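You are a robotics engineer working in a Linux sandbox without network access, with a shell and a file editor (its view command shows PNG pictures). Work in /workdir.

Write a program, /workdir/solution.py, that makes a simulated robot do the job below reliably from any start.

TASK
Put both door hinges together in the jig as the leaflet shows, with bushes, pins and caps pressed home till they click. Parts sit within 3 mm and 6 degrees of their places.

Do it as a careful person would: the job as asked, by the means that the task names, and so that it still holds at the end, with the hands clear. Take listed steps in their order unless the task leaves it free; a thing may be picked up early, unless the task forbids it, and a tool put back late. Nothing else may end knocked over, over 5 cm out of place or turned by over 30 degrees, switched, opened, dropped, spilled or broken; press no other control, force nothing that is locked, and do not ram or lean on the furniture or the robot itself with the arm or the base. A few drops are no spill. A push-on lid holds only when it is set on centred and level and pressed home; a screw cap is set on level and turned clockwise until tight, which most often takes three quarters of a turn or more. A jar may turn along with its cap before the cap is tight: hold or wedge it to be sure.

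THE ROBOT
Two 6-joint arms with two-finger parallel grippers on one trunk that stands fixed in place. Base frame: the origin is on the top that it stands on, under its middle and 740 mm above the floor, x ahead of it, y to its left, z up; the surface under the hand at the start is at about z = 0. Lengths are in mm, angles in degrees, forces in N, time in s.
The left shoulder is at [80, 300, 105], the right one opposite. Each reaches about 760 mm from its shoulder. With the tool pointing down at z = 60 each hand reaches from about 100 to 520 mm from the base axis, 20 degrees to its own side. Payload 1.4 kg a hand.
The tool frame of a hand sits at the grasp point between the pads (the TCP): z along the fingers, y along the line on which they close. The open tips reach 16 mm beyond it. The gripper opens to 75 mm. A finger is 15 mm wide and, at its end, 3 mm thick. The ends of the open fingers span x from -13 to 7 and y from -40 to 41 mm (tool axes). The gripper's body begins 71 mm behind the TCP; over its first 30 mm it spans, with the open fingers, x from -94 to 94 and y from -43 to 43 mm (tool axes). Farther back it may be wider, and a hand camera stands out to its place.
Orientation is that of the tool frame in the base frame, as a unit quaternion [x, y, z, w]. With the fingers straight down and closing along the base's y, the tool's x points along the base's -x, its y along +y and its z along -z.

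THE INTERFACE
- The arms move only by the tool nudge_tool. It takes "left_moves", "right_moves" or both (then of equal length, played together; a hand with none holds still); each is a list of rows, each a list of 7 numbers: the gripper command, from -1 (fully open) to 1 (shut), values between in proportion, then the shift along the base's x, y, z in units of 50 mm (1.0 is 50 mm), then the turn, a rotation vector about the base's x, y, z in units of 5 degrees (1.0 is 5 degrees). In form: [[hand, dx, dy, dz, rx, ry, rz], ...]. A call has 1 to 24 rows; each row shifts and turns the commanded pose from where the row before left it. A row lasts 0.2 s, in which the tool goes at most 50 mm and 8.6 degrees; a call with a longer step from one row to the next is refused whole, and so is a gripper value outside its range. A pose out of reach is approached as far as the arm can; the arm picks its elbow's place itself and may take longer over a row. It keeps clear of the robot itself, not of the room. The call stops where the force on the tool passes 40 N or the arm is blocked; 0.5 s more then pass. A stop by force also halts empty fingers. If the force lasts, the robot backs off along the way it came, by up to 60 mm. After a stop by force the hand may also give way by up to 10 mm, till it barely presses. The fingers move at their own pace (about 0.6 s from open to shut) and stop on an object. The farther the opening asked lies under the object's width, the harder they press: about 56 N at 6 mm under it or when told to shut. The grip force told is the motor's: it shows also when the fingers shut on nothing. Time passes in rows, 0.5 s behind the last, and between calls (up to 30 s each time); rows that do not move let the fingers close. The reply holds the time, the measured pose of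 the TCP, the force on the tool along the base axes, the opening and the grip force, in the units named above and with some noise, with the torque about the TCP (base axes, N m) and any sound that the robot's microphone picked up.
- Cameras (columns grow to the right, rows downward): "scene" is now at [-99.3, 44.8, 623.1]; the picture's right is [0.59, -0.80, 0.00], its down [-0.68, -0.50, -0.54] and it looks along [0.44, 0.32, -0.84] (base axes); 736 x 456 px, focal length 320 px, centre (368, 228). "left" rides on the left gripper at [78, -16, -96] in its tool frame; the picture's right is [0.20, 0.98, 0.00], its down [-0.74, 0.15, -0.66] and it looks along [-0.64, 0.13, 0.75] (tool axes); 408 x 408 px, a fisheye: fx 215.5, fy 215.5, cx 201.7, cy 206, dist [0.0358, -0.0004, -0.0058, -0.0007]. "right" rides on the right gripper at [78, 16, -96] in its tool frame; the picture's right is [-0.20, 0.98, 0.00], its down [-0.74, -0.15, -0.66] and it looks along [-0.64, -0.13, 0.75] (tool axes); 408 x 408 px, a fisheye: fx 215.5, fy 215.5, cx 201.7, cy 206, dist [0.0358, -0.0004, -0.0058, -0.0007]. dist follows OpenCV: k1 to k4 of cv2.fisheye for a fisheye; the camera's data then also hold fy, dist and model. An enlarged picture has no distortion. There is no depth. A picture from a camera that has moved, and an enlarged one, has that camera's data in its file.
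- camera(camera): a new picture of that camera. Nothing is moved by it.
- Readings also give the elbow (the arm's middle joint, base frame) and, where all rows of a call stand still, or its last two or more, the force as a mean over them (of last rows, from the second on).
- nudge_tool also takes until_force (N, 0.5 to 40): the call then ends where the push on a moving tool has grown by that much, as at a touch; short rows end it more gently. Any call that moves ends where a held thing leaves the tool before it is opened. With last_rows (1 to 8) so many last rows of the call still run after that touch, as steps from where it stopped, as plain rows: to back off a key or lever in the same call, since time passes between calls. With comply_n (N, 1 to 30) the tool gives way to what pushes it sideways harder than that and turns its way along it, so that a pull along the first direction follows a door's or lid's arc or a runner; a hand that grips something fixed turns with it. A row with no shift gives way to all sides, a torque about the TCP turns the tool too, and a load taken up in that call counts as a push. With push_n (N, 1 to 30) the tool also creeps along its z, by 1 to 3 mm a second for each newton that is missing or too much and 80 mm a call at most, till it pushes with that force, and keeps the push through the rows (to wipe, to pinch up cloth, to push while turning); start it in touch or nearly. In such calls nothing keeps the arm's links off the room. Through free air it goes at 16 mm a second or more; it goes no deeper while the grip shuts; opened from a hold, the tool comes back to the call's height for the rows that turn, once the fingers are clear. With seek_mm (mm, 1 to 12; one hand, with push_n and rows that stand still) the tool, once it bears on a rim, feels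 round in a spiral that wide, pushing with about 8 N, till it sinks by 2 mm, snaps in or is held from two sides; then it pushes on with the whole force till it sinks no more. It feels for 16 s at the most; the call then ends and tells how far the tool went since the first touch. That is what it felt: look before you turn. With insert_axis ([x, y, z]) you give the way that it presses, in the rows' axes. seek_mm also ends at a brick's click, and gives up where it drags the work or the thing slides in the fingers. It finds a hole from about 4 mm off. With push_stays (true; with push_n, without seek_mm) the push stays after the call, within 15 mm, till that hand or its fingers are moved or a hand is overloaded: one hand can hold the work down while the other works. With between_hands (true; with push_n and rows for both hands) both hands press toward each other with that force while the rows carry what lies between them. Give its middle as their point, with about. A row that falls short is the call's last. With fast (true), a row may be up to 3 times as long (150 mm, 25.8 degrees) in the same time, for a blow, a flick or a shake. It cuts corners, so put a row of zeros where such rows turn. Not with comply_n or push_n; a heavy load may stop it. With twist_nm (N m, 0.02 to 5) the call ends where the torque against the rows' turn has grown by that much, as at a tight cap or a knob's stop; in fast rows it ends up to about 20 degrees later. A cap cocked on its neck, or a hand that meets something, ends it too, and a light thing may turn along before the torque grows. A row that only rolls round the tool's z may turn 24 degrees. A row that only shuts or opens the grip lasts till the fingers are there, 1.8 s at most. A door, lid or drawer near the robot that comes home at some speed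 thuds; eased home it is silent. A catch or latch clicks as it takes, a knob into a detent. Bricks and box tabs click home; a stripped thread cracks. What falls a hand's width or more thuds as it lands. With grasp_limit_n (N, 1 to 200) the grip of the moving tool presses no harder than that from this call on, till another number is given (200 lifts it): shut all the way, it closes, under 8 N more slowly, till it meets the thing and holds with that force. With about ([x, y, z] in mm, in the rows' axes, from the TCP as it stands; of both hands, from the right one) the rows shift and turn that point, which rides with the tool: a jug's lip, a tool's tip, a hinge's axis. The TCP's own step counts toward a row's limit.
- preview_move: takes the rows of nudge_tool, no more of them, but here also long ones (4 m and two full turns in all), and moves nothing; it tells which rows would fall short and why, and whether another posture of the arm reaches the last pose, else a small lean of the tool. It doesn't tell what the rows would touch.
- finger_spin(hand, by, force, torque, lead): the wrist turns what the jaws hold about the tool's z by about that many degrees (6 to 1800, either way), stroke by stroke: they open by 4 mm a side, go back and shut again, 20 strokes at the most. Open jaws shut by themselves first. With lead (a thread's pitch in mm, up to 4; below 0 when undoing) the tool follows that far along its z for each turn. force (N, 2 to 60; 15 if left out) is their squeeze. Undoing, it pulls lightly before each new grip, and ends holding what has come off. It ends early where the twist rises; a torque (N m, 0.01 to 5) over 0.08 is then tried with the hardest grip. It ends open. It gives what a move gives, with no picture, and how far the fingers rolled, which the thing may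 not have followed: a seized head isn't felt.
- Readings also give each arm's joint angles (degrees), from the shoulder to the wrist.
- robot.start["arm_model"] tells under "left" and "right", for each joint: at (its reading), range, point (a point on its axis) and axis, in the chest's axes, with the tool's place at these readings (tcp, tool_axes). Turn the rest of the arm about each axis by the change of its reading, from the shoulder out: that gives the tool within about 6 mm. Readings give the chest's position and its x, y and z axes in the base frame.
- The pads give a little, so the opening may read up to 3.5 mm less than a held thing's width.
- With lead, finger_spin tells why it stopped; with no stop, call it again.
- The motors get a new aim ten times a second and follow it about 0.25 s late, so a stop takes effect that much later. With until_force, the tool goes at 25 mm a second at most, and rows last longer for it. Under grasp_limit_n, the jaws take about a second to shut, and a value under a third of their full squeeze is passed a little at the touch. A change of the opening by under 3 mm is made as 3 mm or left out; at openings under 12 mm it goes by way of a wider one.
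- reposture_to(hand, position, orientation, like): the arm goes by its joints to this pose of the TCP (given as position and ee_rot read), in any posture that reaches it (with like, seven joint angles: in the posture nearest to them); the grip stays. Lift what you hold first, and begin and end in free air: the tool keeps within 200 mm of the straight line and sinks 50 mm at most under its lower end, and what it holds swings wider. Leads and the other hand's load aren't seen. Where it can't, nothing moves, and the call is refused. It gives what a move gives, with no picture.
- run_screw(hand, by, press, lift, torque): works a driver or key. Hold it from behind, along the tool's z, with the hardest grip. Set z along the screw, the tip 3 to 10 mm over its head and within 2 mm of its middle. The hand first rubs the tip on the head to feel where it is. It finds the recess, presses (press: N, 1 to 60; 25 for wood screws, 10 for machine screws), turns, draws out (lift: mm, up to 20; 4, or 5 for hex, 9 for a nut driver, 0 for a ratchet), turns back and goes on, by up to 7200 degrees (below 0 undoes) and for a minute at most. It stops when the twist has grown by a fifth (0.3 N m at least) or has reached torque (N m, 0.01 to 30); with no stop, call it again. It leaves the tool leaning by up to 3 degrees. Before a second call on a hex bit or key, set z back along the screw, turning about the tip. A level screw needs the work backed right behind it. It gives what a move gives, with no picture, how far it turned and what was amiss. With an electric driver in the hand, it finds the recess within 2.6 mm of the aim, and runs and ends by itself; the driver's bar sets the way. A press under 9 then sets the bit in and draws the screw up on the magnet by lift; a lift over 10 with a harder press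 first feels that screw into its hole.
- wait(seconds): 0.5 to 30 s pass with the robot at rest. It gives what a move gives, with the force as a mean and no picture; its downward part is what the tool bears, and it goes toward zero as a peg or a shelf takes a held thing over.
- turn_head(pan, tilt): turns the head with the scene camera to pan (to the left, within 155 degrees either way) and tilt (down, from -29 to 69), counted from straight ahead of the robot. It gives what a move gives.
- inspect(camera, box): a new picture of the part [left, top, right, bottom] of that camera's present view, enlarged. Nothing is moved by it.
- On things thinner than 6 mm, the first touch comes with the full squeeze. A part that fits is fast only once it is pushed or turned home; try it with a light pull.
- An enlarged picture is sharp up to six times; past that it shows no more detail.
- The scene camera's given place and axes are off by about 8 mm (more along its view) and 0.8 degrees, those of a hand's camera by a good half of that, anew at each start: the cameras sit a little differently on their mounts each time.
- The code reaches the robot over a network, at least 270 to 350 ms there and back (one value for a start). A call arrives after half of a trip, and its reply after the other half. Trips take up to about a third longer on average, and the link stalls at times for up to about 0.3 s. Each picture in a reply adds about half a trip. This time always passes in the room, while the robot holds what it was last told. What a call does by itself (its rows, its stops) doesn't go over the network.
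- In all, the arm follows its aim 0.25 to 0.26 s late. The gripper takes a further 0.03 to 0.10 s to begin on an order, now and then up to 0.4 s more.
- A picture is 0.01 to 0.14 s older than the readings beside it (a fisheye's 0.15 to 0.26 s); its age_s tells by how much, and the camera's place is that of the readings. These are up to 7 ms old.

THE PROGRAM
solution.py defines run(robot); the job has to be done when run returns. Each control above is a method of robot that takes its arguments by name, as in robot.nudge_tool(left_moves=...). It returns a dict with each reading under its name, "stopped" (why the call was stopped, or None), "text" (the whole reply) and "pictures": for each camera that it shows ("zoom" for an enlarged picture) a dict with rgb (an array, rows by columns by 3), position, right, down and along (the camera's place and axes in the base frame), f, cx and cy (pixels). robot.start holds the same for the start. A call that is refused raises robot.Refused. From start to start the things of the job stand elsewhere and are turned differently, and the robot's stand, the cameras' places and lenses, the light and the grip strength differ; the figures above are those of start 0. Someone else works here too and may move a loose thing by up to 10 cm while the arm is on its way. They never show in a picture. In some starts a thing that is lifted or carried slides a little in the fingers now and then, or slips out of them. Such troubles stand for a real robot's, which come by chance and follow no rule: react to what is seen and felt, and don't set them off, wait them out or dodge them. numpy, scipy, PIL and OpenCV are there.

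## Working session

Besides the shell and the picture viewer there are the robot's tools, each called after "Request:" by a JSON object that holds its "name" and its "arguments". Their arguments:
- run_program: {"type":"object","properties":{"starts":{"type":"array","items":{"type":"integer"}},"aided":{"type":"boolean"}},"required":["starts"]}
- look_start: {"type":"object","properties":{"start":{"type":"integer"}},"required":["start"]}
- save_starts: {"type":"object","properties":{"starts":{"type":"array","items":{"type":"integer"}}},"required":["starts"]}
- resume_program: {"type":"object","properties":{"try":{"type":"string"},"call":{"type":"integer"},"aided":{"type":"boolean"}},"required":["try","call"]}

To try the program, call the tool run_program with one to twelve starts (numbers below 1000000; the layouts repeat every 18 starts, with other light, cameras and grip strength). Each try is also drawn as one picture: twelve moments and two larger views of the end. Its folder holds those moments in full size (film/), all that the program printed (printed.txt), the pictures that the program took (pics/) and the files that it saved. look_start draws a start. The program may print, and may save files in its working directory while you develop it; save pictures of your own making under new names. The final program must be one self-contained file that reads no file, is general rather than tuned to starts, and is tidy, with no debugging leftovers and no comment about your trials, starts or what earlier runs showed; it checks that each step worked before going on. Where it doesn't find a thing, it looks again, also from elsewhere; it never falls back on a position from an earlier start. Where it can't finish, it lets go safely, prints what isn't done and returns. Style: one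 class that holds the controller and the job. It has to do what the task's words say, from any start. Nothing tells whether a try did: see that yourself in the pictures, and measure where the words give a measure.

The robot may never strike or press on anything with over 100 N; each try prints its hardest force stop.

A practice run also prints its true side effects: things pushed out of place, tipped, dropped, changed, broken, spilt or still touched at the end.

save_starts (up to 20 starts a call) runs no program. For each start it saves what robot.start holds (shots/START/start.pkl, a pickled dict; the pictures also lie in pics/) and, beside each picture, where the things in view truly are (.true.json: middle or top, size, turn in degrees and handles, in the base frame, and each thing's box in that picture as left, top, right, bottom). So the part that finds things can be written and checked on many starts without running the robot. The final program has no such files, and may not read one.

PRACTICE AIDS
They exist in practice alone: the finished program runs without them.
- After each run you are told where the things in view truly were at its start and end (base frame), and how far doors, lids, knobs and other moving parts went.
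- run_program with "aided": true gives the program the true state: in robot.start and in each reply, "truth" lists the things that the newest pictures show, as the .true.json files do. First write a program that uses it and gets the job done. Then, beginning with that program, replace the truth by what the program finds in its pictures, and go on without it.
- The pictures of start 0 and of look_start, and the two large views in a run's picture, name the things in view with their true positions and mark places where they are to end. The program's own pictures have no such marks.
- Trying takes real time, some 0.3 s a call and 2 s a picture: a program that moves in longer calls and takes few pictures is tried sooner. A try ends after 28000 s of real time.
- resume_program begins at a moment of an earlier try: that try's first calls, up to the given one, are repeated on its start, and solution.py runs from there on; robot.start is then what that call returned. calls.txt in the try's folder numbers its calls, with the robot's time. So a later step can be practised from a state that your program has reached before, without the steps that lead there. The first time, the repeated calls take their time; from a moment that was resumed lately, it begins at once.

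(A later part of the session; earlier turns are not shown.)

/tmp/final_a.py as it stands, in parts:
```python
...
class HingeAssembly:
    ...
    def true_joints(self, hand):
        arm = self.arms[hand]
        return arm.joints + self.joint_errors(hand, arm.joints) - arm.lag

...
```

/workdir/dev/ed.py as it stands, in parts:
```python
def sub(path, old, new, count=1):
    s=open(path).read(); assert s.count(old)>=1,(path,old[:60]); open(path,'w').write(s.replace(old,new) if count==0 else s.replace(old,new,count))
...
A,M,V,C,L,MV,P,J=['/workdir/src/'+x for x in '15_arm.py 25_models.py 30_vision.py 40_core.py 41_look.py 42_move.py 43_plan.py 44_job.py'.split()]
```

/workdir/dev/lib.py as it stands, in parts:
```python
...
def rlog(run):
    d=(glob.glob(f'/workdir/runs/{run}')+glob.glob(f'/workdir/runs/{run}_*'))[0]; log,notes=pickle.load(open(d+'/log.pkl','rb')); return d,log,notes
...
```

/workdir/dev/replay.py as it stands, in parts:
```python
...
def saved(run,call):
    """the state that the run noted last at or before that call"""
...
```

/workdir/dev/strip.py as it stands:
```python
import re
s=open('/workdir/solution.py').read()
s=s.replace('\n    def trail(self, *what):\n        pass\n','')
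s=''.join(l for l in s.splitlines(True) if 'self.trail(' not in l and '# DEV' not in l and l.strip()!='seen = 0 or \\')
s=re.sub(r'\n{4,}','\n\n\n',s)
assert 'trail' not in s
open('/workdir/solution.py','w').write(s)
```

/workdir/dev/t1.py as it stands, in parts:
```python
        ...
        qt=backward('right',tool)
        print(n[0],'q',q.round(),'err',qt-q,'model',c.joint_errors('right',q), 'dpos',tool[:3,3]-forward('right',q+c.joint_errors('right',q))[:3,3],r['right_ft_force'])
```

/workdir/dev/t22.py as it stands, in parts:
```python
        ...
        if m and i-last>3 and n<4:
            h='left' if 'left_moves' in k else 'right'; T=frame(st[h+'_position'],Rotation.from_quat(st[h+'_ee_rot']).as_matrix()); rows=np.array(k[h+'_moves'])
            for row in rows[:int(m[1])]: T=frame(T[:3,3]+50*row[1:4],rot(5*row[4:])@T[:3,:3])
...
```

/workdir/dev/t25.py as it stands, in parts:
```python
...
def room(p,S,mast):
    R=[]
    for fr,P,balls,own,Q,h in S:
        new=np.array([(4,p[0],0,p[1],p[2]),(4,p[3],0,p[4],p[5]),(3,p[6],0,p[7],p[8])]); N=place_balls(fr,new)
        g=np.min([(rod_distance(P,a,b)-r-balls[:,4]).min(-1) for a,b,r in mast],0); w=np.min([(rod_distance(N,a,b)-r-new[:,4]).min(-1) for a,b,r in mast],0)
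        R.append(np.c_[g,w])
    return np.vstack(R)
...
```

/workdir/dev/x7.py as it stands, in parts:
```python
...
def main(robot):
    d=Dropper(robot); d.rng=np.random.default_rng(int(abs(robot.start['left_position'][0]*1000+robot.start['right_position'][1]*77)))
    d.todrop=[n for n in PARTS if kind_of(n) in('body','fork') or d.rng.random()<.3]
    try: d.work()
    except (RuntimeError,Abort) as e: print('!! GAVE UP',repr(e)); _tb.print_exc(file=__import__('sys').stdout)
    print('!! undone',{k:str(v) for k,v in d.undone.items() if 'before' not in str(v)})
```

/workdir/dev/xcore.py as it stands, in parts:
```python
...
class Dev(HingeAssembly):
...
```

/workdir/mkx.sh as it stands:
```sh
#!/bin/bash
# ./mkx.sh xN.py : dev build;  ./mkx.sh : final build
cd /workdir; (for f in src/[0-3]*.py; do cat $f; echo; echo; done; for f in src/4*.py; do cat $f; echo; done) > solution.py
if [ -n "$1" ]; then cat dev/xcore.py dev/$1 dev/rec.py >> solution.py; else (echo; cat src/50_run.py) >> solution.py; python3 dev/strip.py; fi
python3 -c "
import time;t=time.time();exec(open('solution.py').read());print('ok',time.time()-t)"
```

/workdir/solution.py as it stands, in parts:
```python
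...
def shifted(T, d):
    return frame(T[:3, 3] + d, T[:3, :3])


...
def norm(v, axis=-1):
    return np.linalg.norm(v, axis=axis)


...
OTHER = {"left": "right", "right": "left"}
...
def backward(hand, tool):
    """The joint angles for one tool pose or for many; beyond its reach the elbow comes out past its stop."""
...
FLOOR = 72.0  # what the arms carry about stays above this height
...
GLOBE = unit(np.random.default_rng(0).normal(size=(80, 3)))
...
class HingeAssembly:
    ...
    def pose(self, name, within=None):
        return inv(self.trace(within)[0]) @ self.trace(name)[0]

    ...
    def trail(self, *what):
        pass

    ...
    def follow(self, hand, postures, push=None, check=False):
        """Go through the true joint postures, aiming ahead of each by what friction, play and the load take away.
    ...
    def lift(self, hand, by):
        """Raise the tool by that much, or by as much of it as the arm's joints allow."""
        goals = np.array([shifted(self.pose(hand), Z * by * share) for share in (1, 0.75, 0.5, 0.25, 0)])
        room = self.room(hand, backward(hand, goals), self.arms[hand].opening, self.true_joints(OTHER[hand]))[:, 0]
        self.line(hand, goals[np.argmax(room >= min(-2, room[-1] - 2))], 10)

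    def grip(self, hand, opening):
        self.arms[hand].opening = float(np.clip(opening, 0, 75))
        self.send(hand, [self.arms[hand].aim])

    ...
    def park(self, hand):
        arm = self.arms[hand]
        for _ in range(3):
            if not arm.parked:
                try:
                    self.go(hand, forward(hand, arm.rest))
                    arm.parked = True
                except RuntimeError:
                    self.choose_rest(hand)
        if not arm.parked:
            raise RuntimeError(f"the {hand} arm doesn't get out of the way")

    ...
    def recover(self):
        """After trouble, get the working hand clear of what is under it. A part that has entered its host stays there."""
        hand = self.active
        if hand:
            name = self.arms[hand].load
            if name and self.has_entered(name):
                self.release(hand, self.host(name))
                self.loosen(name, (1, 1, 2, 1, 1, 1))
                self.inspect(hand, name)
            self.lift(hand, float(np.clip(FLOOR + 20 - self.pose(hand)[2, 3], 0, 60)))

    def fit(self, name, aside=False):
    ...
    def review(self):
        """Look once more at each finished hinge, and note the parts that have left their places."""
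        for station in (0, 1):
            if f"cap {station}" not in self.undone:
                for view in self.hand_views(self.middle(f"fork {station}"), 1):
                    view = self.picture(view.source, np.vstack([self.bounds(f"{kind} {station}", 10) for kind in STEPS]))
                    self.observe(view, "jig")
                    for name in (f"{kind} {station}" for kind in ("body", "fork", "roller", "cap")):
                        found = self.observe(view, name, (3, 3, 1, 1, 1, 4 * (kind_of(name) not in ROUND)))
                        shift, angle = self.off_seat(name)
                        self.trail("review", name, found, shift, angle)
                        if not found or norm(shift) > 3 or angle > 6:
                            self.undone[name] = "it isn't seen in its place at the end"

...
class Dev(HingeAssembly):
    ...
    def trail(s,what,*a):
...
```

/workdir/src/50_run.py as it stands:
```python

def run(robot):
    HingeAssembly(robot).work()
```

```bash
cd /workdir && grep -nE "DROPPED|!!|DONE|FAILED|pick" runs/041_start82/log.txt | cut -c1-150 | head -40; cat dev/replay.py; sed -n 300,316p runs/041_start82/calls.txt | cut -c1-250
```

```text
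18:#20 pick body 0 right 16.032823993337075 16.0 [ 15.69 -15.69  89.  ]
23:#33 pick body 0 right 22.105704240940025 6.1 [ 23.49  -0.   178.46]
51:#60 DONE body 0 91.4
52:#60 pick body 1 right 9.575185675582398 6.1 [0. 0. 0.]
77:#83 DONE body 1 129.7
78:#83 pick bush 0 right 6.2206809543083 22 [ 0. -5.  0.]
113:#118 DONE bush 0 179.6
114:#118 pick bush 1 right 6.539767066436358 22 [ -0.65  -4.97 -14.99]
147:#151 DONE bush 1 225.0
148:#151 pick fork 1 right 53.555071742529385 30.0 [ 15.69 -15.69  89.  ]
149:#154 !! fork 1 the right arm would meet the robot
150:#155 pick fork 1 left 55.815388395180825 8.0 [-10.47 -39.07 -28.76]
155:#174 pick fork 1 left 46.554272145388936 8.0 [-10.47 -39.07 -28.76]
163:#187 !! fork 1 the left arm would meet the robot
196:#213 !! fork 1 the fork 1 doesn't go in
201:#218 pick body 0 right 25.769878046365747 6.1 [  0.   0. 180.]
209:#245 pick body 0 right 9.847136159788704 6.1 [  0.   0. 180.]
237:#271 pick body 1 right 9.365666208679276 6.1 [  0.   0. 180.]
260:#297 DONE fork 0 491.4
261:#297 pick fork 1 right 40.050241192300525 8.0 [ 0.  0. 30.]
267:#308 !! fork 1 the right arm was stopped: out of reach
268:#309 !! fork 1 the right arm was stopped: out of reach
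269:#310 !! fork 1 the right arm was stopped: out of reach
270:#311 !! fork 1 the right arm was stopped: out of reach
271:#312 !! fork 1 the right arm was stopped: out of reach
272:#313 !! fork 1 the right arm was stopped: out of reach
273:#314 !! fork 1 the right arm was stopped: out of reach
274:#315 !! fork 1 the right arm was stopped: out of reach
275:#316 !! fork 1 the right arm was stopped: out of reach
276:#317 !! fork 1 the right arm was stopped: out of reach
277:#317 FAILED fork 1 patience ('fork 1', RuntimeError('the right arm was stopped: out of reach'))
278:#322 pick pin 0 right 5.409004390679163 18 [ -1.31  -9.94 -14.96]
279:#323 !! pin 0 the right arm would meet the robot
280:#324 !! pin 0 the right arm was stopped: out of reach
281:#325 !! pin 0 the right arm was stopped: out of reach
282:#326 !! pin 0 the right arm was stopped: out of reach
283:#327 !! pin 0 the right arm was stopped: out of reach
284:#328 !! pin 0 the right arm was stopped: out of reach
285:#329 !! pin 0 the right arm was stopped: out of reach
286:#330 !! pin 0 the right arm was stopped: out of reach
"""state(run, call): the controller as it was when that call had returned and the next was about to be made (or at the end), with today's code."""
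from lib import *
import io,contextlib,os
for _f in ['']: exec(compile('\n'.join(open(f).read() for f in sorted(glob.glob('/workdir/src/4*.py'))),'job','exec'))
class Stop(BaseException): pass
class Fake:
    class Refused(Exception): pass
    def __init__(s,run,upto):
        s.d,s.rec,_=rlog(run); s.upto=upto; s.log=[0]
        s.fs=[f for f in sorted(glob.glob(s.d+'/pics/*.png'),key=lambda f:int(f.split('/')[-1].split('_')[0])) if not f.split('/')[-1].startswith('000')]
        s.fs=dict(zip([i for i,x in enumerate(s.rec) if x[0]=='inspect' and 'refused' not in x[2]],s.fs))
        s.start=dict(s.rec[0][2]); s.start['pictures']={c:{**p,'rgb':cv2.imread(s.d+'/pics/000_%s.png'%c)[:,:,::-1]} for c,p in s.start['pictures'].items()}
    def note(s,*a): pass
    def __getattr__(s,name):
        def call(**k):
            i=len(s.log)
            if i>s.upto or i>=len(s.rec): raise Stop()
            n,kk,r=s.rec[i]; assert n==name,(i,n,name); s.log.append(0)
            if 'refused' in r: raise s.Refused(r['refused'])
            if n=='inspect': r={**r,'pictures':{'zoom':{**r['pictures']['zoom'],'rgb':cv2.imread(s.fs[i])[:,:,::-1]}}}
            return r
        return call
def state(run,upto):
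    cache='/tmp/state_%s_%d.pkl'%(run,upto); r=Fake(run,upto)
    if not os.path.exists(cache):
        ns={'__name__':'old'}; exec(compile(open(r.d+'/solution.py').read(),'old','exec'),ns); d=ns['Dev'](r)
        with contextlib.redirect_stdout(io.StringIO()):
            try: d.work()
            except (Stop,ns['Abort'],RuntimeError): pass
            except AssertionError as e: print('DIVERGED',e,file=sys.stderr)
        pickle.dump({k:v for k,v in vars(d).items() if k!='robot'},open(cache,'wb'))
    c=HingeAssembly(r); fresh={h:vars(a) for h,a in c.arms.items()}; vars(c).update(pickle.load(open(cache,'rb')))
    for h,a in c.arms.items():
        for k,v in fresh[h].items(): vars(a).setdefault(k,v)
    r.upto=10**6; r.log=[0]*(upto+1)
    return c
def saved(run,call):
    """the state that the run noted last at or before that call"""
    import zlib
    r=Fake(run,10**6); k,_,blob=[n for n in rlog(run)[2] if n[1]=='state' and n[0]<=call][-1]
    c=HingeAssembly(r); fresh={h:vars(a) for h,a in c.arms.items()}; vars(c).update(pickle.loads(zlib.decompress(blob))); c.bench=np.float32(c.bench)/255
    for h,a in c.arms.items():
        for key,v in fresh[h].items(): vars(a).setdefault(key,v)
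    for h in SIDE:
        for kind,sg in ERRORS.items():
            if f'{h} {kind}' not in c.nodes: c.declare(f'{h} {kind}',None,np.zeros(6),sg)
    r.log=[0]*(k+1); return c
300 500.3 s preview_move
301 502.8 s nudge_tool
302 503.1 s inspect
303 505.2 s nudge_tool
304 505.6 s inspect
305 508.1 s nudge_tool
306 509.3 s nudge_tool
307 511.0 s nudge_tool
308 512.2 s nudge_tool
309 513.3 s nudge_tool
310 514.3 s nudge_tool
311 515.4 s nudge_tool
312 516.4 s nudge_tool
313 517.5 s nudge_tool
314 518.5 s nudge_tool
315 519.6 s nudge_tool
316 520.7 s nudge_tool
```

```bash
cd /workdir/dev && cat > t27.py <<'E'
from replay import *
d,rec,notes=rlog('041_start82')
for i in list(range(301,312))+[323,324]:
    n,k,r=rec[i]
    if n=='inspect': continue
    rows=np.array(k.get('right_moves',k.get('left_moves')))
    print(i,n,len(rows),'sum',rows[:,1:4].sum(0)*50,rows[:,4:].sum(0)*5,'pos',r.get('right_position'),'F',r.get('right_ft_force'))
    t=r['text']; 
    import re
    print('    ',re.sub(r'(left|right)_\w+( angles)?: .*','',t).replace('\n',' ')[:520])
c=saved('041_start82',308)
q=c.true_joints('right'); print(q, c.arms['right'].joints, c.room('right',q[None],c.arms['right'].opening))
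E
python3 t27.py 2>&1 | cut -c1-600 | head -50
```

```text
301 nudge_tool 8 sum [-11.6   29.99 -16.49] [ -9.32   1.35 -45.99] pos [-113.9, -104.9, 110.8] F [1.7, -1.5, -1.6]
     clock: 502.8                 right joints allow a turn about the tool's z of: [0.0, 0.0] chest position: [-0.1, 0.1, 105.0] chest axes: [[1.0, 0.0, 0.0], [0.0, 1.0, 0.0], [0.0, 0.0, 1.0]] head pan, tilt: [-53.2, 64.1]
303 nudge_tool 2 sum [  4.72   8.   -27.95] [ 0.78 -1.95  0.44] pos [-111.4, -97.2, 90.4] F [-1.2, -1.3, 2.5]
     clock: 505.2                 right joints allow a turn about the tool's z of: [0.0, -10.0] the right forearm leant on something, up to 7 N chest position: [-0.1, 0.1, 105.0] chest axes: [[1.0, 0.0, 0.0], [0.0, 1.0, 0.0], [0.0, 0.0, 1.0]] head pan, tilt: [-53.2, 64.1]
305 nudge_tool 5 sum [ -1.46   0.2  -17.46] [-0.25  0.38 -0.85] pos [-111.5, -94.8, 69.3] F [-1.3, -1.0, 1.6]
     clock: 508.1                 right joints allow a turn about the tool's z of: [0.0, -250.0] the right forearm leant on something, up to 4 N chest position: [-0.1, 0.1, 105.0] chest axes: [[1.0, 0.0, 0.0], [0.0, 1.0, 0.0], [0.0, 0.0, 1.0]] head pan, tilt: [-53.2, 64.1]
306 nudge_tool 1 sum [0. 0. 0.] [0. 0. 0.] pos [-111.0, -94.2, 69.1] F [-0.4, -0.7, 2.3]
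     clock: 509.3    left_mean force: [0.32, 0.17, 0.02]         right_mean force: [-0.71, -0.35, 1.38]      right joints allow a turn about the tool's z of: [0.0, -250.0] chest position: [-0.1, 0.1, 105.0] chest axes: [[1.0, 0.0, 0.0], [0.0, 1.0, 0.0], [0.0, 0.0, 1.0]] head pan, tilt: [-53.2, 64.1]
307 nudge_tool 4 sum [-3.31  2.59 34.82] [1.34 1.55 0.23] pos [-104.9, -103.9, 81.7] F [0.3, -0.7, -3.7]
     clock: 511.0                 right joints allow a turn about the tool's z of: [0.0, 0.0] the right forearm leant on something, up to 5 N chest position: [-0.1, 0.1, 105.0] chest axes: [[1.0, 0.0, 0.0], [0.0, 1.0, 0.0], [0.0, 0.0, 1.0]] head pan, tilt: [-53.2, 64.1]
308 nudge_tool 7 sum [  6.72 -10.76  48.62] [-2.89 -1.75  0.13] pos [-102.2, -108.5, 89.2] F [-0.2, -1.6, -4.4]
     clock: 512.2                 right hand out of reach, approached as far as the arm can: row 2 (row 2: the arm would meet the robot's body; short by 7.0 mm and 0.0 degrees) right joints allow a turn about the tool's z of: [0.0, 0.0] the right forearm leant on something, up to 5 N chest position: [-0.1, 0.1, 105.0] chest axes: [[1.0, 0.0, 0.0], [0.0, 1.0, 0.0], [0.0, 0.0, 1.0]] head pan, tilt: [-53.2, 64.1]
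309 nudge_tool 1 sum [ 2.94 -5.01  6.43] [-0.72 -0.31  0.12] pos [-101.7, -109.0, 89.6] F [-1.2, -1.2, -4.4]
     clock: 513.3                 right hand out of reach, approached as far as the arm can: row 1 (row 1: the arm would meet the robot's body; short by 8.0 mm and 1.0 degrees) right joints allow a turn about the tool's z of: [0.0, 0.0] chest position: [-0.1, 0.1, 105.0] chest axes: [[1.0, 0.0, 0.0], [0.0, 1.0, 0.0], [0.0, 0.0, 1.0]] head pan, tilt: [-53.2, 64.1]
310 nudge_tool 1 sum [ 3.47 -5.55  6.31] [-0.96 -0.33  0.13] pos [-101.7, -108.9, 89.6] F [-1.3, -1.3, -4.3]
     clock: 514.3                 right hand out of reach, approached as far as the arm can: row 1 (row 1: the arm would meet the robot's body; short by 9.0 mm and 1.0 degrees) right joints allow a turn about the tool's z of: [0.0, 0.0] chest position: [-0.1, 0.1, 105.0] chest axes: [[1.0, 0.0, 0.0], [0.0, 1.0, 0.0], [0.0, 0.0, 1.0]] head pan, tilt: [-53.2, 64.1]
311 nudge_tool 1 sum [ 3.47 -5.45  6.32] [-0.96 -0.33  0.13] pos [-101.7, -108.9, 89.6] F [-1.0, -1.9, -3.6]
     clock: 515.4                 right hand out of reach, approached as far as the arm can: row 1 (row 1: the arm would meet the robot's body; short by 9.0 mm and 1.0 degrees) right joints allow a turn about the tool's z of: [0.0, 0.0] chest position: [-0.1, 0.1, 105.0] chest axes: [[1.0, 0.0, 0.0], [0.0, 1.0, 0.0], [0.0, 0.0, 1.0]] head pan, tilt: [-53.2, 64.1]
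323 preview_move 24 sum [338.98  34.86  76.56] [ 28.46 -14.12  25.67] pos None F None
     right hand would fall short: row 1, 2, 3, 4, 5, 6, 7, 8, 9, 10, 11, 12, 13, 15, 16, 17, 18, 19, 20, 21, 22, 23, 24 (row 1: the arm would meet the robot's body; short by 2.0 mm and 7.0 degrees; another posture of the arm reaches the last pose)
324 nudge_tool 1 sum [ 0.01 -0.38  3.45] [-0.  0.  0.] pos [-102.9, -108.2, 94.4] F [1.1, -3.0, -2.4]
     clock: 529.6                 right hand out of reach, approached as far as the arm can: row 1 (row 1: the arm would meet the robot's body; short by 4.0 mm and 0.0 degrees) right joints allow a turn about the tool's z of: [0.0, 0.0] chest position: [-0.1, 0.1, 105.0] chest axes: [[1.0, 0.0, 0.0], [0.0, 1.0, 0.0], [0.0, 0.0, 1.0]] head pan, tilt: [-53.2, 64.1]
[120.56  -8.65  31.75  71.05  -0.19 111.68] [121.38  -9.69  31.62  67.01  -0.44 114.49] [[-15.96  18.89  18.89]]
```

```bash
cd /workdir && cat src/10_maths.py && cat dev/ed.py && grep -n "GLOBE\|^FLOOR\|^DEAR\|^FAR\|^SEAT_ROOM" src/*.py | head
```

```text
# ------------------------------------------------------------------ geometry
X, Y, Z = np.eye(3)


def rot(v):
    """Rotation matrix of a rotation vector in degrees."""
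    return cv2.Rodrigues(np.radians(np.asarray(v, float)))[0]


def rotvec(R):
    return np.degrees(Rotation.from_matrix(R[:3, :3]).as_rotvec())


def frame(p=(0, 0, 0), R=None):
    T = np.eye(4)
    T[:3, 3] = p
    if R is not None:
        T[:3, :3] = R
    return T


def flat(x, y, z=0.0, yaw=0.0):
    return frame((x, y, z), rot(Z * yaw))


def inv(T):
    return frame(-T[:3, :3].T @ T[:3, 3], T[:3, :3].T)


def apply(T, P):
    return np.asarray(P, float) @ T[:3, :3].T + T[:3, 3]


def shifted(T, d):
    return frame(T[:3, 3] + d, T[:3, :3])


def yaw_of(T):
    return np.degrees(np.arctan2(T[1, 0] - T[0, 1], T[0, 0] + T[1, 1]))


def tilt_of(T):
    return np.degrees(np.arccos(np.clip(T[2, 2], -1, 1)))


def twist(T):
    """A small displacement as six numbers: shift in mm, turn in degrees."""
    return np.r_[T[:3, 3], rotvec(T)]


def screw(d):
    return frame(d[:3], rot(d[3:]))


def carry(T):
    """The matrix that takes a small displacement from the axes of T into those that T is given in."""
    R = T[:3, :3]
    return np.block([[R, np.radians(np.cross(T[:3, 3], R.T).T)], [0 * R, R]])


def norm(v, axis=-1):
    return np.linalg.norm(v, axis=axis)


def unit(v):
    v = np.asarray(v, float)
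    return v / (norm(v)[..., None] + 1e-12)
def sub(path, old, new, count=1):
    s=open(path).read(); assert s.count(old)>=1,(path,old[:60]); open(path,'w').write(s.replace(old,new) if count==0 else s.replace(old,new,count))
def between(path,a,b,new):
    s=open(path).read(); i=s.index(a); j=s.index(b,i+1) if b else len(s); open(path,'w').write(s[:i]+new+s[j:])
A,M,V,C,L,MV,P,J=['/workdir/src/'+x for x in '15_arm.py 25_models.py 30_vision.py 40_core.py 41_look.py 42_move.py 43_plan.py 44_job.py'.split()]
src/25_models.py:156:DEAR = 26.0  # a carry that costs more than this is weighed against one with a regrip on the way
src/25_models.py:157:SEAT_ROOM = -6.0  # a part that would reach farther than this into an arm's foot can't be seated
src/25_models.py:158:FLOOR = 72.0  # what the arms carry about stays above this height
src/30_vision.py:2:FAR, CELL = 1e5, 5.0
src/30_vision.py:4:GLOBE = unit(np.random.default_rng(0).normal(size=(80, 3)))
src/41_look.py:41:                rays = unit(P[k]) + balls[k, 3] / norm(P[k]) * GLOBE
```

```bash
cd /workdir && cat src/20_shapes.py src/25_models.py
```

```text
# -------------------------------------------------------------------- shapes
def solid(points, look, radius=0.0, spacing=2.5):
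    """A convex piece: its bounding planes and points along its edges."""
    points = np.asarray(points, float)
    hull = ConvexHull(points)
    normals = hull.equations[:, :3]
    rows = []
    for i, (corners, others) in enumerate(zip(hull.simplices, hull.neighbors)):
        for k, j in enumerate(others):
            if j < i or normals[i] @ normals[j] > 0.99999:
                continue
            a, b = points[np.delete(corners, k)]
            length = norm(b - a)
            count = max(1, int(length / spacing))
            rows += [np.r_[a + (b - a) * (n + 0.5) / count, (b - a) / length, normals[i], normals[j], radius]
                     for n in range(count)]
    planes = np.unique(hull.equations.round(6), axis=0)
    return SimpleNamespace(planes=planes, edges=np.array(rows), look=look, points=points)


def slab(outline, z0, z1, look, radius=0.0, spacing=2.5):
    return solid([(x, y, z) for x, y in outline for z in (z0, z1)], look, radius, spacing)


def block(xs, ys, zs, look, radius=0.0, spacing=2.5):
    return slab([(x, y) for x in xs for y in ys], *zs, look, radius, spacing)


def turned(profile, look, radius=0.0, at=(0, 0), spacing=1.5):
    """A convex body of revolution about z, from its (r, z) profile."""
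    a = np.arange(36) * np.pi / 18
    return solid([(at[0] + 1.002 * r * np.cos(t), at[1] + 1.002 * r * np.sin(t), z) for r, z in profile for t in a],
                 look, radius, spacing)


def rim(centre, r, normal, look):
    """The rim of a hole in a face with the given outward normal."""
    u = unit(np.cross(normal, [0.6, 0.8, 0.0] if normal[2] else Z))
    v = np.cross(normal, u)
    a = np.linspace(0, 2 * np.pi, int(4 * r), endpoint=False)
    rows = [np.r_[np.add(centre, r * (np.cos(t) * u + np.sin(t) * v)), np.cos(t) * v - np.sin(t) * u, normal, normal, -1]
            for t in a]
    return SimpleNamespace(planes=None, edges=np.array(rows), look=look, points=np.array([centre], float))


def shape(pieces):
    """Join pieces that touch; edges that lie flush with or inside another piece drop out."""
    solids = [p for p in pieces if p.planes is not None]
    rows = np.vstack([p.edges for p in pieces])
    looks = np.concatenate([[p.look] * len(p.edges) for p in pieces])
    P, T, A, B, radius = rows[:, :3], rows[:, 3:6], rows[:, 6:9], rows[:, 9:12], rows[:, 12]
    owner = np.concatenate([[n] * len(p.edges) for n, p in enumerate(pieces)])
    filled = np.zeros((3, len(P)), bool)
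    for n, piece in enumerate(pieces):
        if piece.planes is not None:
            for k, (a, b) in enumerate(((1, -1), (-1, 1), (1, 1))):
                Q = P + 0.3 * unit(a * A + b * B)
                filled[k] |= (owner != n) & ((Q @ piece.planes[:, :3].T + piece.planes[:, 3]).max(1) < -0.01)
    hole = radius < 0
    sharp = (A * B).sum(1) < 0.85
    count = filled.sum(0)
    keep = hole | (count == 0) | (sharp & (count == 2) & filled[2])
    radius = np.where(hole | (count > 0), 0, radius)
    points = np.vstack([p.points for p in pieces])
    low, high = points.min(0), points.max(0)
    dots = P[keep][np.unique(np.round(P[keep] / 3), axis=0, return_index=True)[1]]
    return SimpleNamespace(solids=solids, P=P[keep], T=T[keep], A=A[keep], B=B[keep], radius=radius[keep],
                           hole=hole[keep], sharp=(sharp | hole)[keep], inner=(count > 0)[keep] & ~hole[keep],
                           look=looks[keep], low=low, high=high, middle=(low + high) / 2, size=norm(high - low), dots=dots)


def group(base, others):
    """One shape of a base and of other shapes that stand at given places on it."""
    members = [(base, np.zeros(3))] + others
    joined = {key: np.concatenate([getattr(model, key) for model, _ in members])
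              for key in ("T", "A", "B", "radius", "hole", "sharp", "inner", "look")}
    solids = [SimpleNamespace(planes=piece.planes - np.outer(piece.planes[:, :3] @ place, (0, 0, 0, 1)), look=piece.look)
              for model, place in members for piece in model.solids]
    return SimpleNamespace(**{**vars(base), **joined, "solids": solids, "P": np.vstack([model.P + place for model, place in members])})


def crossed(solids, P, D, margin):
    """Which of the segments from P to P + D pass through one of the solids, grown by the margin."""
    hit = np.zeros(len(P), bool)
    for piece in solids:
        a = P @ piece.planes[:, :3].T + (piece.planes[:, 3] - margin)
        b = D @ piece.planes[:, :3].T
        t = -a / np.where(np.abs(b) < 1e-9, 1e-9, b)
        hit |= np.where(b < -1e-9, t, 0).max(1).clip(0) < np.where(b < -1e-9, 1, t).min(1).clip(None, 1)
    return hit
# ------------------------------------------------------- the parts' own shapes
STATIONS = (-60.0, 60.0)
PLATE_TOP, PAD_TOP, BOARD_TOP = 12.0, 18.0, 22.0


def jig_shape():
    pieces = [block((-124.1, 124.1), (-88.8, 89.7), (0, PLATE_TOP), "steel", 1.0, 8)]
    for x in STATIONS:
        pieces += [block((x - 37.8, x + 37.8), (30, 76.9), (PLATE_TOP + 1.2, PAD_TOP), "yellow"),
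                   block((x - 37.1, x + 37.1), (68.0, 76.5), (PAD_TOP, 35.5), "yellow", 0.3)]
        for s in (-1, 1):
            pieces += [block((x + s * 9.1, x + s * 37.1), (52.0, 60.3), (PAD_TOP, 35.5), "yellow", 0.3),
                       block((x + s * 15.8, x + s * 22.7), (-54.3, 30), (PLATE_TOP + 1.2, PAD_TOP), "yellow", 0.3)]
    return shape(pieces)


def body_shape():
    return shape([turned([(12.9, 0), (12.9, 30)], "steel", 0.3), block((-8, 8), (9, 45.9), (0, 29.7), "steel", 0.8),
                  block((-29.1, 29.1), (45.9, 52), (0, 44.1), "steel"), rim((0, 0, 30), 8.2, Z, "steel"), rim((0, 0, 0), 7, -Z, "steel")]
                 + [rim((x, y, 31.3), 4.45, n, "steel") for x in (-19.4, 19.4) for y, n in ((45.9, -Y), (52, Y))])


def fork_shape():
    lug = [(s * (7.2 + 7.8 * np.cos(a)), 6.2 + 7.8 * np.sin(a)) for s in (-1, 1) for a in np.linspace(0, np.pi / 2, 5)]
    lug += [(-15, -45.3), (15, -45.3)]
    return shape([slab(lug, 0, 4.9, "dark", 0.5), slab(lug, 39.1, 44, "dark", 0.5),
                  block((-15, 15), (-50, -45.3), (0, 44), "dark", 0.5),
                  turned([(4, 44), (4, 64.4), (3.4, 65)], "steel", at=(0, -28.1), spacing=2.0)]
                 + [block((s * 15, s * 29), (-50, -45.3), (8.3, 44), "dark", 0.5) for s in (-1, 1)]
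                 + [rim((0, 0, z), 6.1, n, "dark") for z, n in ((0, -Z), (4.9, Z), (39.1, -Z), (44, Z))]
                 + [rim((x, y, 26.4), 4.4, n, "dark") for x in (-21, 21) for y, n in ((-50, -Y), (-45.3, Y))])


def leaflet_shape():
    """The sheet alone gives the outline; the prop behind it only takes up room."""
    sheet, prop = ([(x, y, z) for x in (-210, 210) for y, z in side] for side in (((-96, 0), (-95, 0), (38, 265)), ((-90, 0), (96, 0), (38, 255))))
    model = shape([solid(sheet, "paper", 0, 8)])
    model.solids.append(solid(prop, "steel"))
    model.high[1] = 96
    return model


HOUSING = [block((-94, 22), (-60, 60), (-100, -70), "dark")]


@lru_cache(maxsize=None)
def finger_shape(opening):
    sections = [(15.0, (-7.8, 6.2), (-0.3, 2.1)), (-12.9, (-31.7, 7.2), (0.8, 6.75)), (-51.0, (-64.3, 8.5), (2.25, 21.85))]
    pieces = []
    for s in (-1, 1):
        tip, knee, root = ([(x, s * (opening / 2 + y), z) for x in xs for y in ys] for z, xs, ys in sections)
        pieces += [solid(tip + knee, "dark", 0.6, 1.0), solid(knee + root, "dark", 0.6, 6.0)]
    model = shape(pieces)
    model.sharp[:] = False
    model.solids += HOUSING
    return model


SHAPES = {
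    "jig": jig_shape(),
    "board": shape([block((-105, 105), (-75, 75), (0, BOARD_TOP), "steel", 1.0, 6)]),
    "leaflet": leaflet_shape(),
    "body": body_shape(),
    "fork": fork_shape(),
    "bush": shape([turned([(6.65, 0), (6.95, 0.3), (6.95, 26.2)], "brass"), turned([(10.92, 26.2), (10.92, 28.4)], "brass", 0.3),
                   rim((0, 0, 28.4), 6.0, Z, "brass"), rim((0, 0, 0), 5.3, -Z, "brass")]),
    "pin": shape([turned([(4.0, 0), (5.0, 1.5), (5.0, 43.5)], "steel"),
                  turned([(8.85, 43.5), (8.85, 52.5), (7.4, 54)], "steel")]),
    "roller": shape([turned([(11.9, 0), (11.9, 12.1)], "blue", 0.4), rim((0, 0, 12.1), 5.05, Z, "blue")]),
    "cap": shape([turned([(7.9, 0), (8.0, 11.8)], "red", 0.3), rim((0, 0, 0), 4.2, -Z, "red")]),
}


FEET = shape([turned([(58, 0), (58, 14)], "steel", spacing=20)]
             + [block((22, 98), (y - 102, y + 102), (0, 3), "steel", 0, 50) for y in (-300, 300)]
             + [turned([(44, 0), (44, 70)], "dark", at=(60, y), spacing=20) for y in (-300, 300)])


def kind_of(name):
    return name.split()[0]


def corners(low, high):
    return np.array([(x, y, z) for x in (low[0], high[0]) for y in (low[1], high[1]) for z in (low[2], high[2])], float)


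def gap_to(model, P, within):
    """How far points in the model's frame lie outside its box or, within that distance of the box, outside its pieces."""
    gap = norm(np.maximum(np.maximum(model.low - P, P - model.high), 0))
    near = gap < within
    if near.any():
        gaps = [(P[near] @ piece.planes[:, :3].T + piece.planes[:, 3]).max(1) for piece in model.solids]
        gap[near] = np.maximum(np.min(gaps, axis=0), np.where(gap[near] > 0, gap[near], -np.inf))
    return gap


def finger_gap(P, opening, spare=0.0):
    """How far points in the tool frame lie outside the fingers, whose outsides are grown by spare."""
    x, y, back = P[..., 0], np.abs(P[..., 1]) - opening / 2, 16 - P[..., 2]
    outside = np.maximum(np.maximum(0.96 * (y - 2.6 - 0.3 * back), x - 6.3 - 0.035 * back), -0.7 * (x + 7.5 + 1.03 * back))
    return np.maximum(np.maximum(outside - spare, -y), np.maximum(-back, back - 75))


def finger_tips(opening):
    return np.array([(6, x, s * (opening / 2 + y), 16, 0) for x in (-7.5, 6.3) for y in (0, 2.6) for s in (-1, 1)])


# The directions in a part's frame that may point down when it has fallen over.
FALLEN = {
    "body": [(0, 1, 0), (0.95, -0.32, 0), (-0.95, -0.32, 0), (0, -0.23, 0.97)],
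    "fork": [(0, -1, 0), (0.97, 0.26, 0), (-0.97, 0.26, 0), (0, -0.75, 0.66), (0.7, 0.19, 0.69), (-0.7, 0.19, 0.69), (0, 0.48, 0.88)],
    "bush": [(0.99, 0, -0.15), (0, 0, 1)],
    "pin": [(1, 0, -0.09), (0, 0, 1)],
    "roller": [(1, 0, 0)],
    "cap": [(1, 0, 0), (0, 0, 1)],
}


def resting(kind, down):
    """The pose in which the thing touches a level top with that side of it down and its middle over the origin."""
    points, down = np.vstack([piece.points for piece in SHAPES[kind].solids]), unit(np.array(down, float))
    middle = SHAPES[kind].dots.mean(0) * (0, kind not in ROUND, 1)
    R = rot(unit(np.cross(down, -Z) + 1e-6 * Y) * np.degrees(np.arccos(-down[2])))
    return frame(((points - middle) @ down).max() * Z - R @ middle, R)


@lru_cache(maxsize=None)
def rests(kind):
    """The poses in which the thing can lie, the upright one first. A pin stands upright only in a hole of the board."""
    upright = frame((BOARD["pin"][1] - BOARD_TOP) * Z) if kind == "pin" else resting(kind, -Z)
    return [upright] + [resting(kind, down) for down in FALLEN.get(kind, [])]


# Where a part is pinched: the point between the pads, the line they close on (None: any line across a round part),
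# the part's width there, and how much less such a grip is liked.
PINCHES = {
    "body": [((0, 29, 23), "x", 16, 0), ((0, 22, 24), "x", 16, 1), ((0, 35, 26.5), "x", 16, 2), ((0, 29, 7), "x", 16, 8),
             ((0, 49, 38.5), "y", 6.1, 4), ((0, 0, 20), None, 25.8, 25), ((0, 25, 14.85), "z", 29.7, 20)]
            + [((x, 49, z), "y", 6.1, 10) for x in (-22, 22) for z in (8, 37)],
    "fork": [((0, -24, 39), "x", 30, 0), ((0, -17, 39), "x", 30, 1), ((0, -3, 40), "x", 30, 8), ((0, -10, 4), "x", 30, 12),
             ((0, -39, 5), "x", 30, 12), ((0, -28.1, 55), None, 8, 25), ((0, -12, 22), "z", 44, 20)]
            + [((x, -47.6, z), "y", 4.7, 12) for x in (-25, 25) for z in (14, 38)],
    "bush": [((0, 0, 27.3), None, 22, 0), ((0, 0, 4), None, 14, 30)],
    "pin": [((0, 0, 51), None, 18, 0), ((0, 0, 48), None, 18, 3), ((0, 0, 6), None, 10, 30)],
    "roller": [((0, 0, 9), None, 24, 0)],
    "cap": [((0, 0, 8.5), None, 16, 0), ((0, 0, 2), None, 16, 30)],
}
LINES = {"x": rot(Z * 90), "y": np.eye(3), "z": rot(Y * 90) @ rot(Z * 90), None: np.eye(3)}  # turns that lay the tool's y on each
PAD = np.array([-1.5, 0, 9.0])  # that point in the tool frame
SLIDE = np.array([1, 0.03, 1, 0.1, 3, 0.1])  # how a held part moves between the pads, if it does
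ROUND = ("bush", "pin", "roller", "cap")
LOOKS = {"jig": "yellow", "bush": "brass", "roller": "blue", "cap": "red"}
BOARD = {"cap": (-75, BOARD_TOP), "roller": (-25, BOARD_TOP), "bush": (25, BOARD_TOP), "pin": (75, 5)}  # x and z of its places
WEIGHTS = {"body": ((0, 29, 18), 3.3), "fork": ((0, -29, 24), 2.2), "pin": ((0, 0, 32), 0.5), "bush": ((0, 0, 17), 0.2),
           "roller": ((0, 0, 6), 0.1), "cap": ((0, 0, 6), 0)}  # the centre of mass and the weight in N
DEAR = 26.0  # a carry that costs more than this is weighed against one with a regrip on the way
SEAT_ROOM = -6.0  # a part that would reach farther than this into an arm's foot can't be seated
FLOOR = 72.0  # what the arms carry about stays above this height


@lru_cache(maxsize=None)
def grips_of(kind, steep):
    """The ways to hold a part: tool poses in its frame, with the width, a dislike and the family of each.

    Without steep, the fingers come from above the part. Grips of one family differ only by a turn about a round part's axis."""
    rows, model = [], SHAPES[kind]
    for point, line, width, dislike in PINCHES[kind]:
        for pitch, shallow in product(range(-180, 180, 10) if steep else range(-35, 41, 5), (0, 3) if steep and kind in ROUND else (0,)):
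            family = len(rows)
            for yaw in range(0, 360, 180 if line else 15 + 15 * (dislike > 20)):
                R = LINES[line] @ pointing(yaw, pitch)
                grip = frame(point - R @ (PAD + shallow * Z), R)
                if finger_gap(apply(inv(grip), model.dots), width + 5, 1.5).min() > 1.5:
                    rows.append((grip, width, dislike + 2 * shallow + min((pitch / 10) ** 2, 20), family if kind in ROUND else len(rows)))
    pose, width, dislike, family = map(np.array, zip(*rows))
    return SimpleNamespace(pose=pose, width=width, dislike=dislike, family=family)


def chosen(grips, which):
    return SimpleNamespace(**{key: column[which] for key, column in vars(grips).items()})


def step_of(host, seat, hover, entry, stops, give, proud=0.0, rest=0.0, tips=0.0):
    return SimpleNamespace(host=host, seat=np.array(seat), hover=hover, entry=entry, stops=stops, give=give, proud=proud, rest=rest, tips=tips)


# The leaflet's steps, in their order. A leaf's seat is given from its station, any other in the frame of the part's host.
# From the hover height over the seat the part comes down to where it enters and is fed in by way of the stops (y, z, how
# far short it may stay), aiming past each by give. One that snaps in may stand proud by so much, and likely rests at that
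# height, before it is pressed with the fingertips that far apart.
STEPS = {
    "body": step_of("jig", (0, 15.2, PAD_TOP), 42, 17.5, [(0, 13.5, 1.6), (0, 0, 7.5)], 2.5),
    "bush": step_of("body", (0, 0, 3.8), 46, 26.2, [(0, 22.5, 1.4), (0, 10, 5)], 2.0, 14, 1.2, 14),
    "fork": step_of("body", (0, 15.2, PLATE_TOP), 50, 6, [(-32, 0, 2.2), (-16, 0, 3), (0, 0, 1.2)], 2.5),
    "pin": step_of("fork", (0, 0, 0.5), 64, 43.5, [(0, 40, 1.4), (0, 33.5, 1.6), (0, 27, 3)], 3.0, 34, 25),
    "roller": step_of("fork", (0, -28.1, 44), 34, 21, [(0, 17, 1.5), (0, 4, 5)], 2.0),
    "cap": step_of("fork", (0, -28.1, 56), 24, 9, [(0, 5, 1.8)], 2.5, 9, 3),
}
PARTS = [f"{kind} {station}" for kind in STEPS for station in (0, 1)]
```

```bash
cd /workdir && python3 - <<'E'
exec(open('dev/ed.py').read())
sub(MV,'''    def grip(self, hand, opening):''','''    def back_away(self, hand):
        """Take the tool step by step to where the arm has room from the robot itself. Tells whether it had to move."""
        way, steps = [self.pose(hand)], np.vstack([np.zeros(3), 4 * GLOBE])
        for _ in range(12):
            goals = np.array([shifted(way[-1], step) for step in steps])
            own, things, height = self.room(hand, backward(hand, goals), self.arms[hand].opening, self.true_joints(OTHER[hand])).T
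            best = np.argmax(np.where(things >= min(things[0], 8), own + 0.2 * height, -np.inf))
            if own[0] > 0 or best == 0:
                break
            way.append(goals[best])
        if way[1:]:
            self.trail("back away", (way[-1] - way[0])[:3, 3])
            self.follow(hand, backward(hand, np.array(way[1:])))
        return len(way) > 1

    def grip(self, hand, opening):''')
sub(J,'''            self.lift(hand, float(np.clip(FLOOR + 20 - self.pose(hand)[2, 3], 0, 60)))
''','''            for _ in range(3):
                with suppress(RuntimeError):
                    self.lift(hand, float(np.clip(FLOOR + 20 - self.pose(hand)[2, 3], 0, 60)))
                if not self.back_away(hand):
                    break
''')
sub(J,'''if not found or norm(shift) > 3 or angle > 6:''','''if not found or max(norm(shift[:2]), abs(shift[2])) > 3 or angle > 6:''')
s=open('dev/strip.py').read().replace("assert 'trail' not in s","assert 'trail(' not in s and 'DEV' not in s")
open('dev/strip.py','w').write(s)
E
./mkx.sh; wc solution.py; for f in dev/x[0-9]*.py; do echo "== $f"; head -c 600 $f; done | head -90
```

```text
ok 0.7233664989471436
  1991  14217 109989 solution.py
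== dev/x1.py


def main(robot):
    d=Dev(robot); h='left'
    d.declare('jig',None,flat(176,-38,0,-90),(6,6,.5,.1,.1,1.5))
    for n,(x,y,a) in {'body 0':(286,191,-93),'body 1':(289,295,-125)}.items(): d.declare(n,None,flat(x,y,0,a)@frame((0,-19.5,0)),(2,2,.2,.1,.1,1))
    for n,(x,y,a) in {'fork 0':(26,162,-68),'fork 1':(152,156,-55)}.items(): d.declare(n,None,flat(x,y,0,a)@frame((0,18,0)),(2,2,.2,.1,.1,1))
    d.arms[h].opening=40
    d.over(h,frame((330,100,110),pointing(-20))); print(d.look(h,[h],10))
    d.over(h,frame((210,0,120),pointing(-20))); print(d.look(h,['jig'],10))
    for i,sx in ((0,-60),== dev/x2.py

WATCHDOG=500
def main(robot):
    d=Job(robot); d.from_truth()
    for h,a in (('left',-20),('right',20)):
        d.arms[h].opening=40; s=SIDE[h]
        d.go(h,frame((280,s*200,120),pointing(a))); print(d.look(h,[h],10))
        d.go(h,frame((210,s*30-38,120),pointing(a))); print(d.look(h,['jig'],10))
        d.go(h,frame((170,s*60-38,110),pointing(3*a))); print(d.look(h,['jig'],10))
        d.go(h,frame((290,s*290,120),pointing(0)))
    n='body 0'; c=d.plan(n); h=c.hand; d.pick(n,c)
    d.go(h,d.place(n,h,0,35),(n,d.pose(n,h))); d.see(h,n)
    for z in (24,21): goal=d.place(n,h,0,z); d.set== dev/x3.py

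WATCHDOG=500
def main(robot):
    import pickle
    d=Job(robot); d.from_truth(); rng=np.random.default_rng(0); out=[]
    for h in SIDE:
        d.arms[h].opening=30; s=SIDE[h]
        d.go(h,frame((270,s*300,130),pointing(0)))
    for h in SIDE:
        s=SIDE[h]; f=foot(h)*[1,1,0]
        for az in range(-150,126,15):
            for r in (100,120,140,165):
                a=az*s; keep=d.arms[h].aim
                n=int(abs(a)/25)+1
                aims=[frame(f+rot(Z*t)@(210,0,140),pointing(t)) for t in np.linspace(0,a,n+1)[1:]]+[frame(f+rot(Z*a)@(r,0,z),pointing(a)) for z in (125,100,75== dev/x4.py

WATCHDOG=200
def main(robot):
    d=Dev(robot)
    try: d.find(['jig','leaflet','board','fork 0','fork 1','body 0','body 1'])
    except Trouble as e: print('!! TROUBLE',e)
    for n in d.things():
        if d.nodes[n].parent is None: print('RESULT',n,d.middle(n),'%.0f'%yaw_of(d.pose(n)))
    import pickle; pickle.dump({n:d.pose(n) for n in d.things()},open('res.pkl','wb'))
== dev/x5.py
WATCHDOG=2400; PATIENCE=10
def main(robot):
    d=Dev(robot)
    try: d.work()
    except (RuntimeError,Abort) as e: print('!! GAVE UP',repr(e)); _tb.print_exc(file=__import__('sys').stdout)
    print('!! undone',{k:str(v) for k,v in d.undone.items() if 'before' not in str(v)})
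== dev/x6.py
WATCHDOG=400
def main(robot):
    d=Dev(robot); 
    a=d.reading('right'); 
    q=backward('right',a); Q=[q+(np.array([-80,20,-10,60,0,0])-q)*t for t in np.linspace(0,1,20)[1:]]
    d.send('right',[forward('right',x) for x in Q])
    q=backward('left',d.reading('left')); g=backward('left',frame((200,-120,150),pointing(-70,40)))
    d.arms['left'].opening=0
    d.send('left',[forward('left',q+(g-q)*t) for t in np.linspace(0,1,20)[1:]])
    T=d.arms['left'].aim
    def probe(tip,R,way,n=20,step=2):
        p=np.array(tip,float)-R@(0,0,16); way=np.array(way,float)
        rows=[[1,*((p+Z*90-T[:3,== dev/x7.py
WATCHDOG=1400; PATIENCE=7
def main(robot):
    d=Dropper(robot); d.rng=np.random.default_rng(int(abs(robot.start['left_position'][0]*1000+robot.start['right_position'][1]*77)))
    d.todrop=[n for n in PARTS if kind_of(n) in('body','fork') or d.rng.random()<.3]
    try: d.work()
    except (RuntimeError,Abort) as e: print('!! GAVE UP',repr(e)); _tb.print_exc(file=__import__('sys').stdout)
    print('!! undone',{k:str(v) for k,v in d.undone.items() if 'before' not in str(v)})
== dev/x8.py
WATCHDOG=600; PATIENCE=3
class Probe(Dev):
    def way_in(s,name):
        return [s.seat(name)@frame(p) for p in((-s.sx*.9,-8,2),(-s.sx*.9,18,2.5),(-s.sx*.9,18,15),(-s.sx*.9,18,50))]
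    def host(s,name): return 'jig'
    def install(s,hand,name,turn):
        W=s.way_in(name); T=lambda P: P@s.pose(hand,name)
        s.go(hand,T(W[3])); s.watch_seat(hand,name)
        for k in(2,1): s.settle(hand,T(s.way_in(name)[k]),1); s.watch_seat(hand,name)
        for y in(14,10,7,4,1,-2,-5,-8):
            s.line(hand,T(s.seat(name)@frame((-s.sx*.9,y,2.5))),2.5,push=0)
            print('!! aim',y,'got'== dev/x9.py
```

```bash
cd /workdir/dev && cat > mkres.py <<'E'
"""mkres.py RUN CALL 'python statements using d' -> dev/x10.py"""
from lib import *
import base64
run,call,body=sys.argv[1],int(sys.argv[2]),sys.argv[3]
d,rec,notes=rlog(run)
k,_,blob=[n for n in notes if n[1]=='state' and n[0]<=call][-1]; print('state at',k)
pics={c:{**p,'shape':cv2.imread(d+'/pics/000_%s.png'%c).shape} for c,p in rec[0][2]['pictures'].items()}
open('x10.py','w').write('''WATCHDOG=1500; PATIENCE=10
def main(robot):
    import base64,zlib,pickle
    now=robot.start
    pics=pickle.loads(base64.b64decode(%r))
    robot.start={**now,'pictures':{c:{**p,'rgb':np.full(p['shape'],128,np.uint8)} for c,p in pics.items()}}
    d=Dev.__new__(Dev); d.robot=robot; d.undone={}
    vars(d).update(pickle.loads(zlib.decompress(base64.b64decode(%r)))); d.bench=np.float32(d.bench)/255
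    %s
    print('!! undone',d.undone)
'''%(base64.b64encode(pickle.dumps(pics)),base64.b64encode(blob),body))
E
python3 mkres.py 041_start82 308 "d.recover(); d.fit('fork 1'); d.trail('DONE','fork 1')" && cd .. && ./mkx.sh x10.py && ls runs | tail -3; sed -n 261,267p runs/041_start82/log.txt | cut -c1-150
```

```text
state at 308
ok 0.6532371044158936
044_start1
045_start1
046_start1
#297 pick fork 1 right 40.050241192300525 8.0 [ 0.  0. 30.]
   #302 see fork 1    found 0.80 n 377 holes 0.70 surprise  9.4 [ 2.14  7.04 -1.31  0.43 -1.22 -0.18]
   #304 see right     found 0.71 n 136 holes 0.33 surprise 12.3 [ 1.6   0.43 -1.22  0.11  0.09 -0.06]
   #304 see fork 1    found 0.75 n 368 holes 0.68 surprise  0.4 [ 0.29  0.01 -0.23  0.04 -0.03 -0.11]
#305 settle [ 0.34 -0.46 -0.81]
#306 gripped 7.3 [-1.11 -0.06  1.16  0.3   0.24  0.29]
#308 !! fork 1 the right arm was stopped: out of reach
```

Request:
{"name": "resume_program", "arguments": {"try": "041_start82", "call": 308}}

```text
start 82: the program ran to its end; ended at 552 s after 24 calls; force stops 0; side effects: none; picture: runs/047_start82/film.png
truly, at the start (base frame, mm): body leaf middle [114.0, 33.0, 22.0], turned -6.0 degrees; forked door leaf middle [-84.0, -102.0, 33.0], turned -20.0 degrees; stop roller middle [316.0, -465.0, 28.0], turned 160.0 degrees; body leaf middle [70.0, 140.0, 22.0], turned -48.0 degrees; stop roller middle [343.0, -390.0, 28.0], turned 160.0 degrees; hinge bush middle [363.0, -482.0, 36.0], turned 160.0 degrees; hinge pin middle [410.0, -499.0, 32.0], turned 160.0 degrees; roller cap middle [269.0, -448.0, 29.0], turned 160.0 degrees; hinge bush middle [390.0, -407.0, 36.0], turned 160.0 degrees; hinge pin middle [437.0, -424.0, 32.0], turned 160.0 degrees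; roller cap middle [296.0, -373.0, 29.0], turned 160.0 degrees; hinge parts board middle [353.0, -436.0, 15.0], turned -20.0 degrees; leaflet middle [420.0, 4.0, 133.0], turned -47.0 degrees
truly, at the end (base frame, mm): body leaf middle [141.0, -128.0, 40.0], turned -45.0 degrees; forked door leaf middle [200.0, -239.0, 45.0], turned -45.0 degrees; stop roller middle [316.0, -465.0, 28.0], turned 160.0 degrees; body leaf middle [226.0, -212.0, 40.0], turned -45.0 degrees; forked door leaf middle [115.0, -154.0, 45.0], turned -45.0 degrees; stop roller middle [343.0, -390.0, 28.0], turned 160.0 degrees; hinge bush middle [127.0, -141.0, 36.0], turned -172.0 degrees; roller cap middle [269.0, -448.0, 29.0], turned 160.0 degrees; hinge bush middle [212.0, -226.0, 36.0], turned -124.0 degrees; hinge pin middle [437.0, -424.0, 32.0], turned 160.0 degrees; roller cap middle [296.0, -373.0, 29.0], turned 160.0 degrees; hinge parts board middle [353.0, -436.0, 15.0], turned -20.0 degrees; leaflet middle [420.0, 4.0, 133.0], turned -47.0 degrees
!! undone {}
real 21 s, cpu 6 s, 25 calls
```

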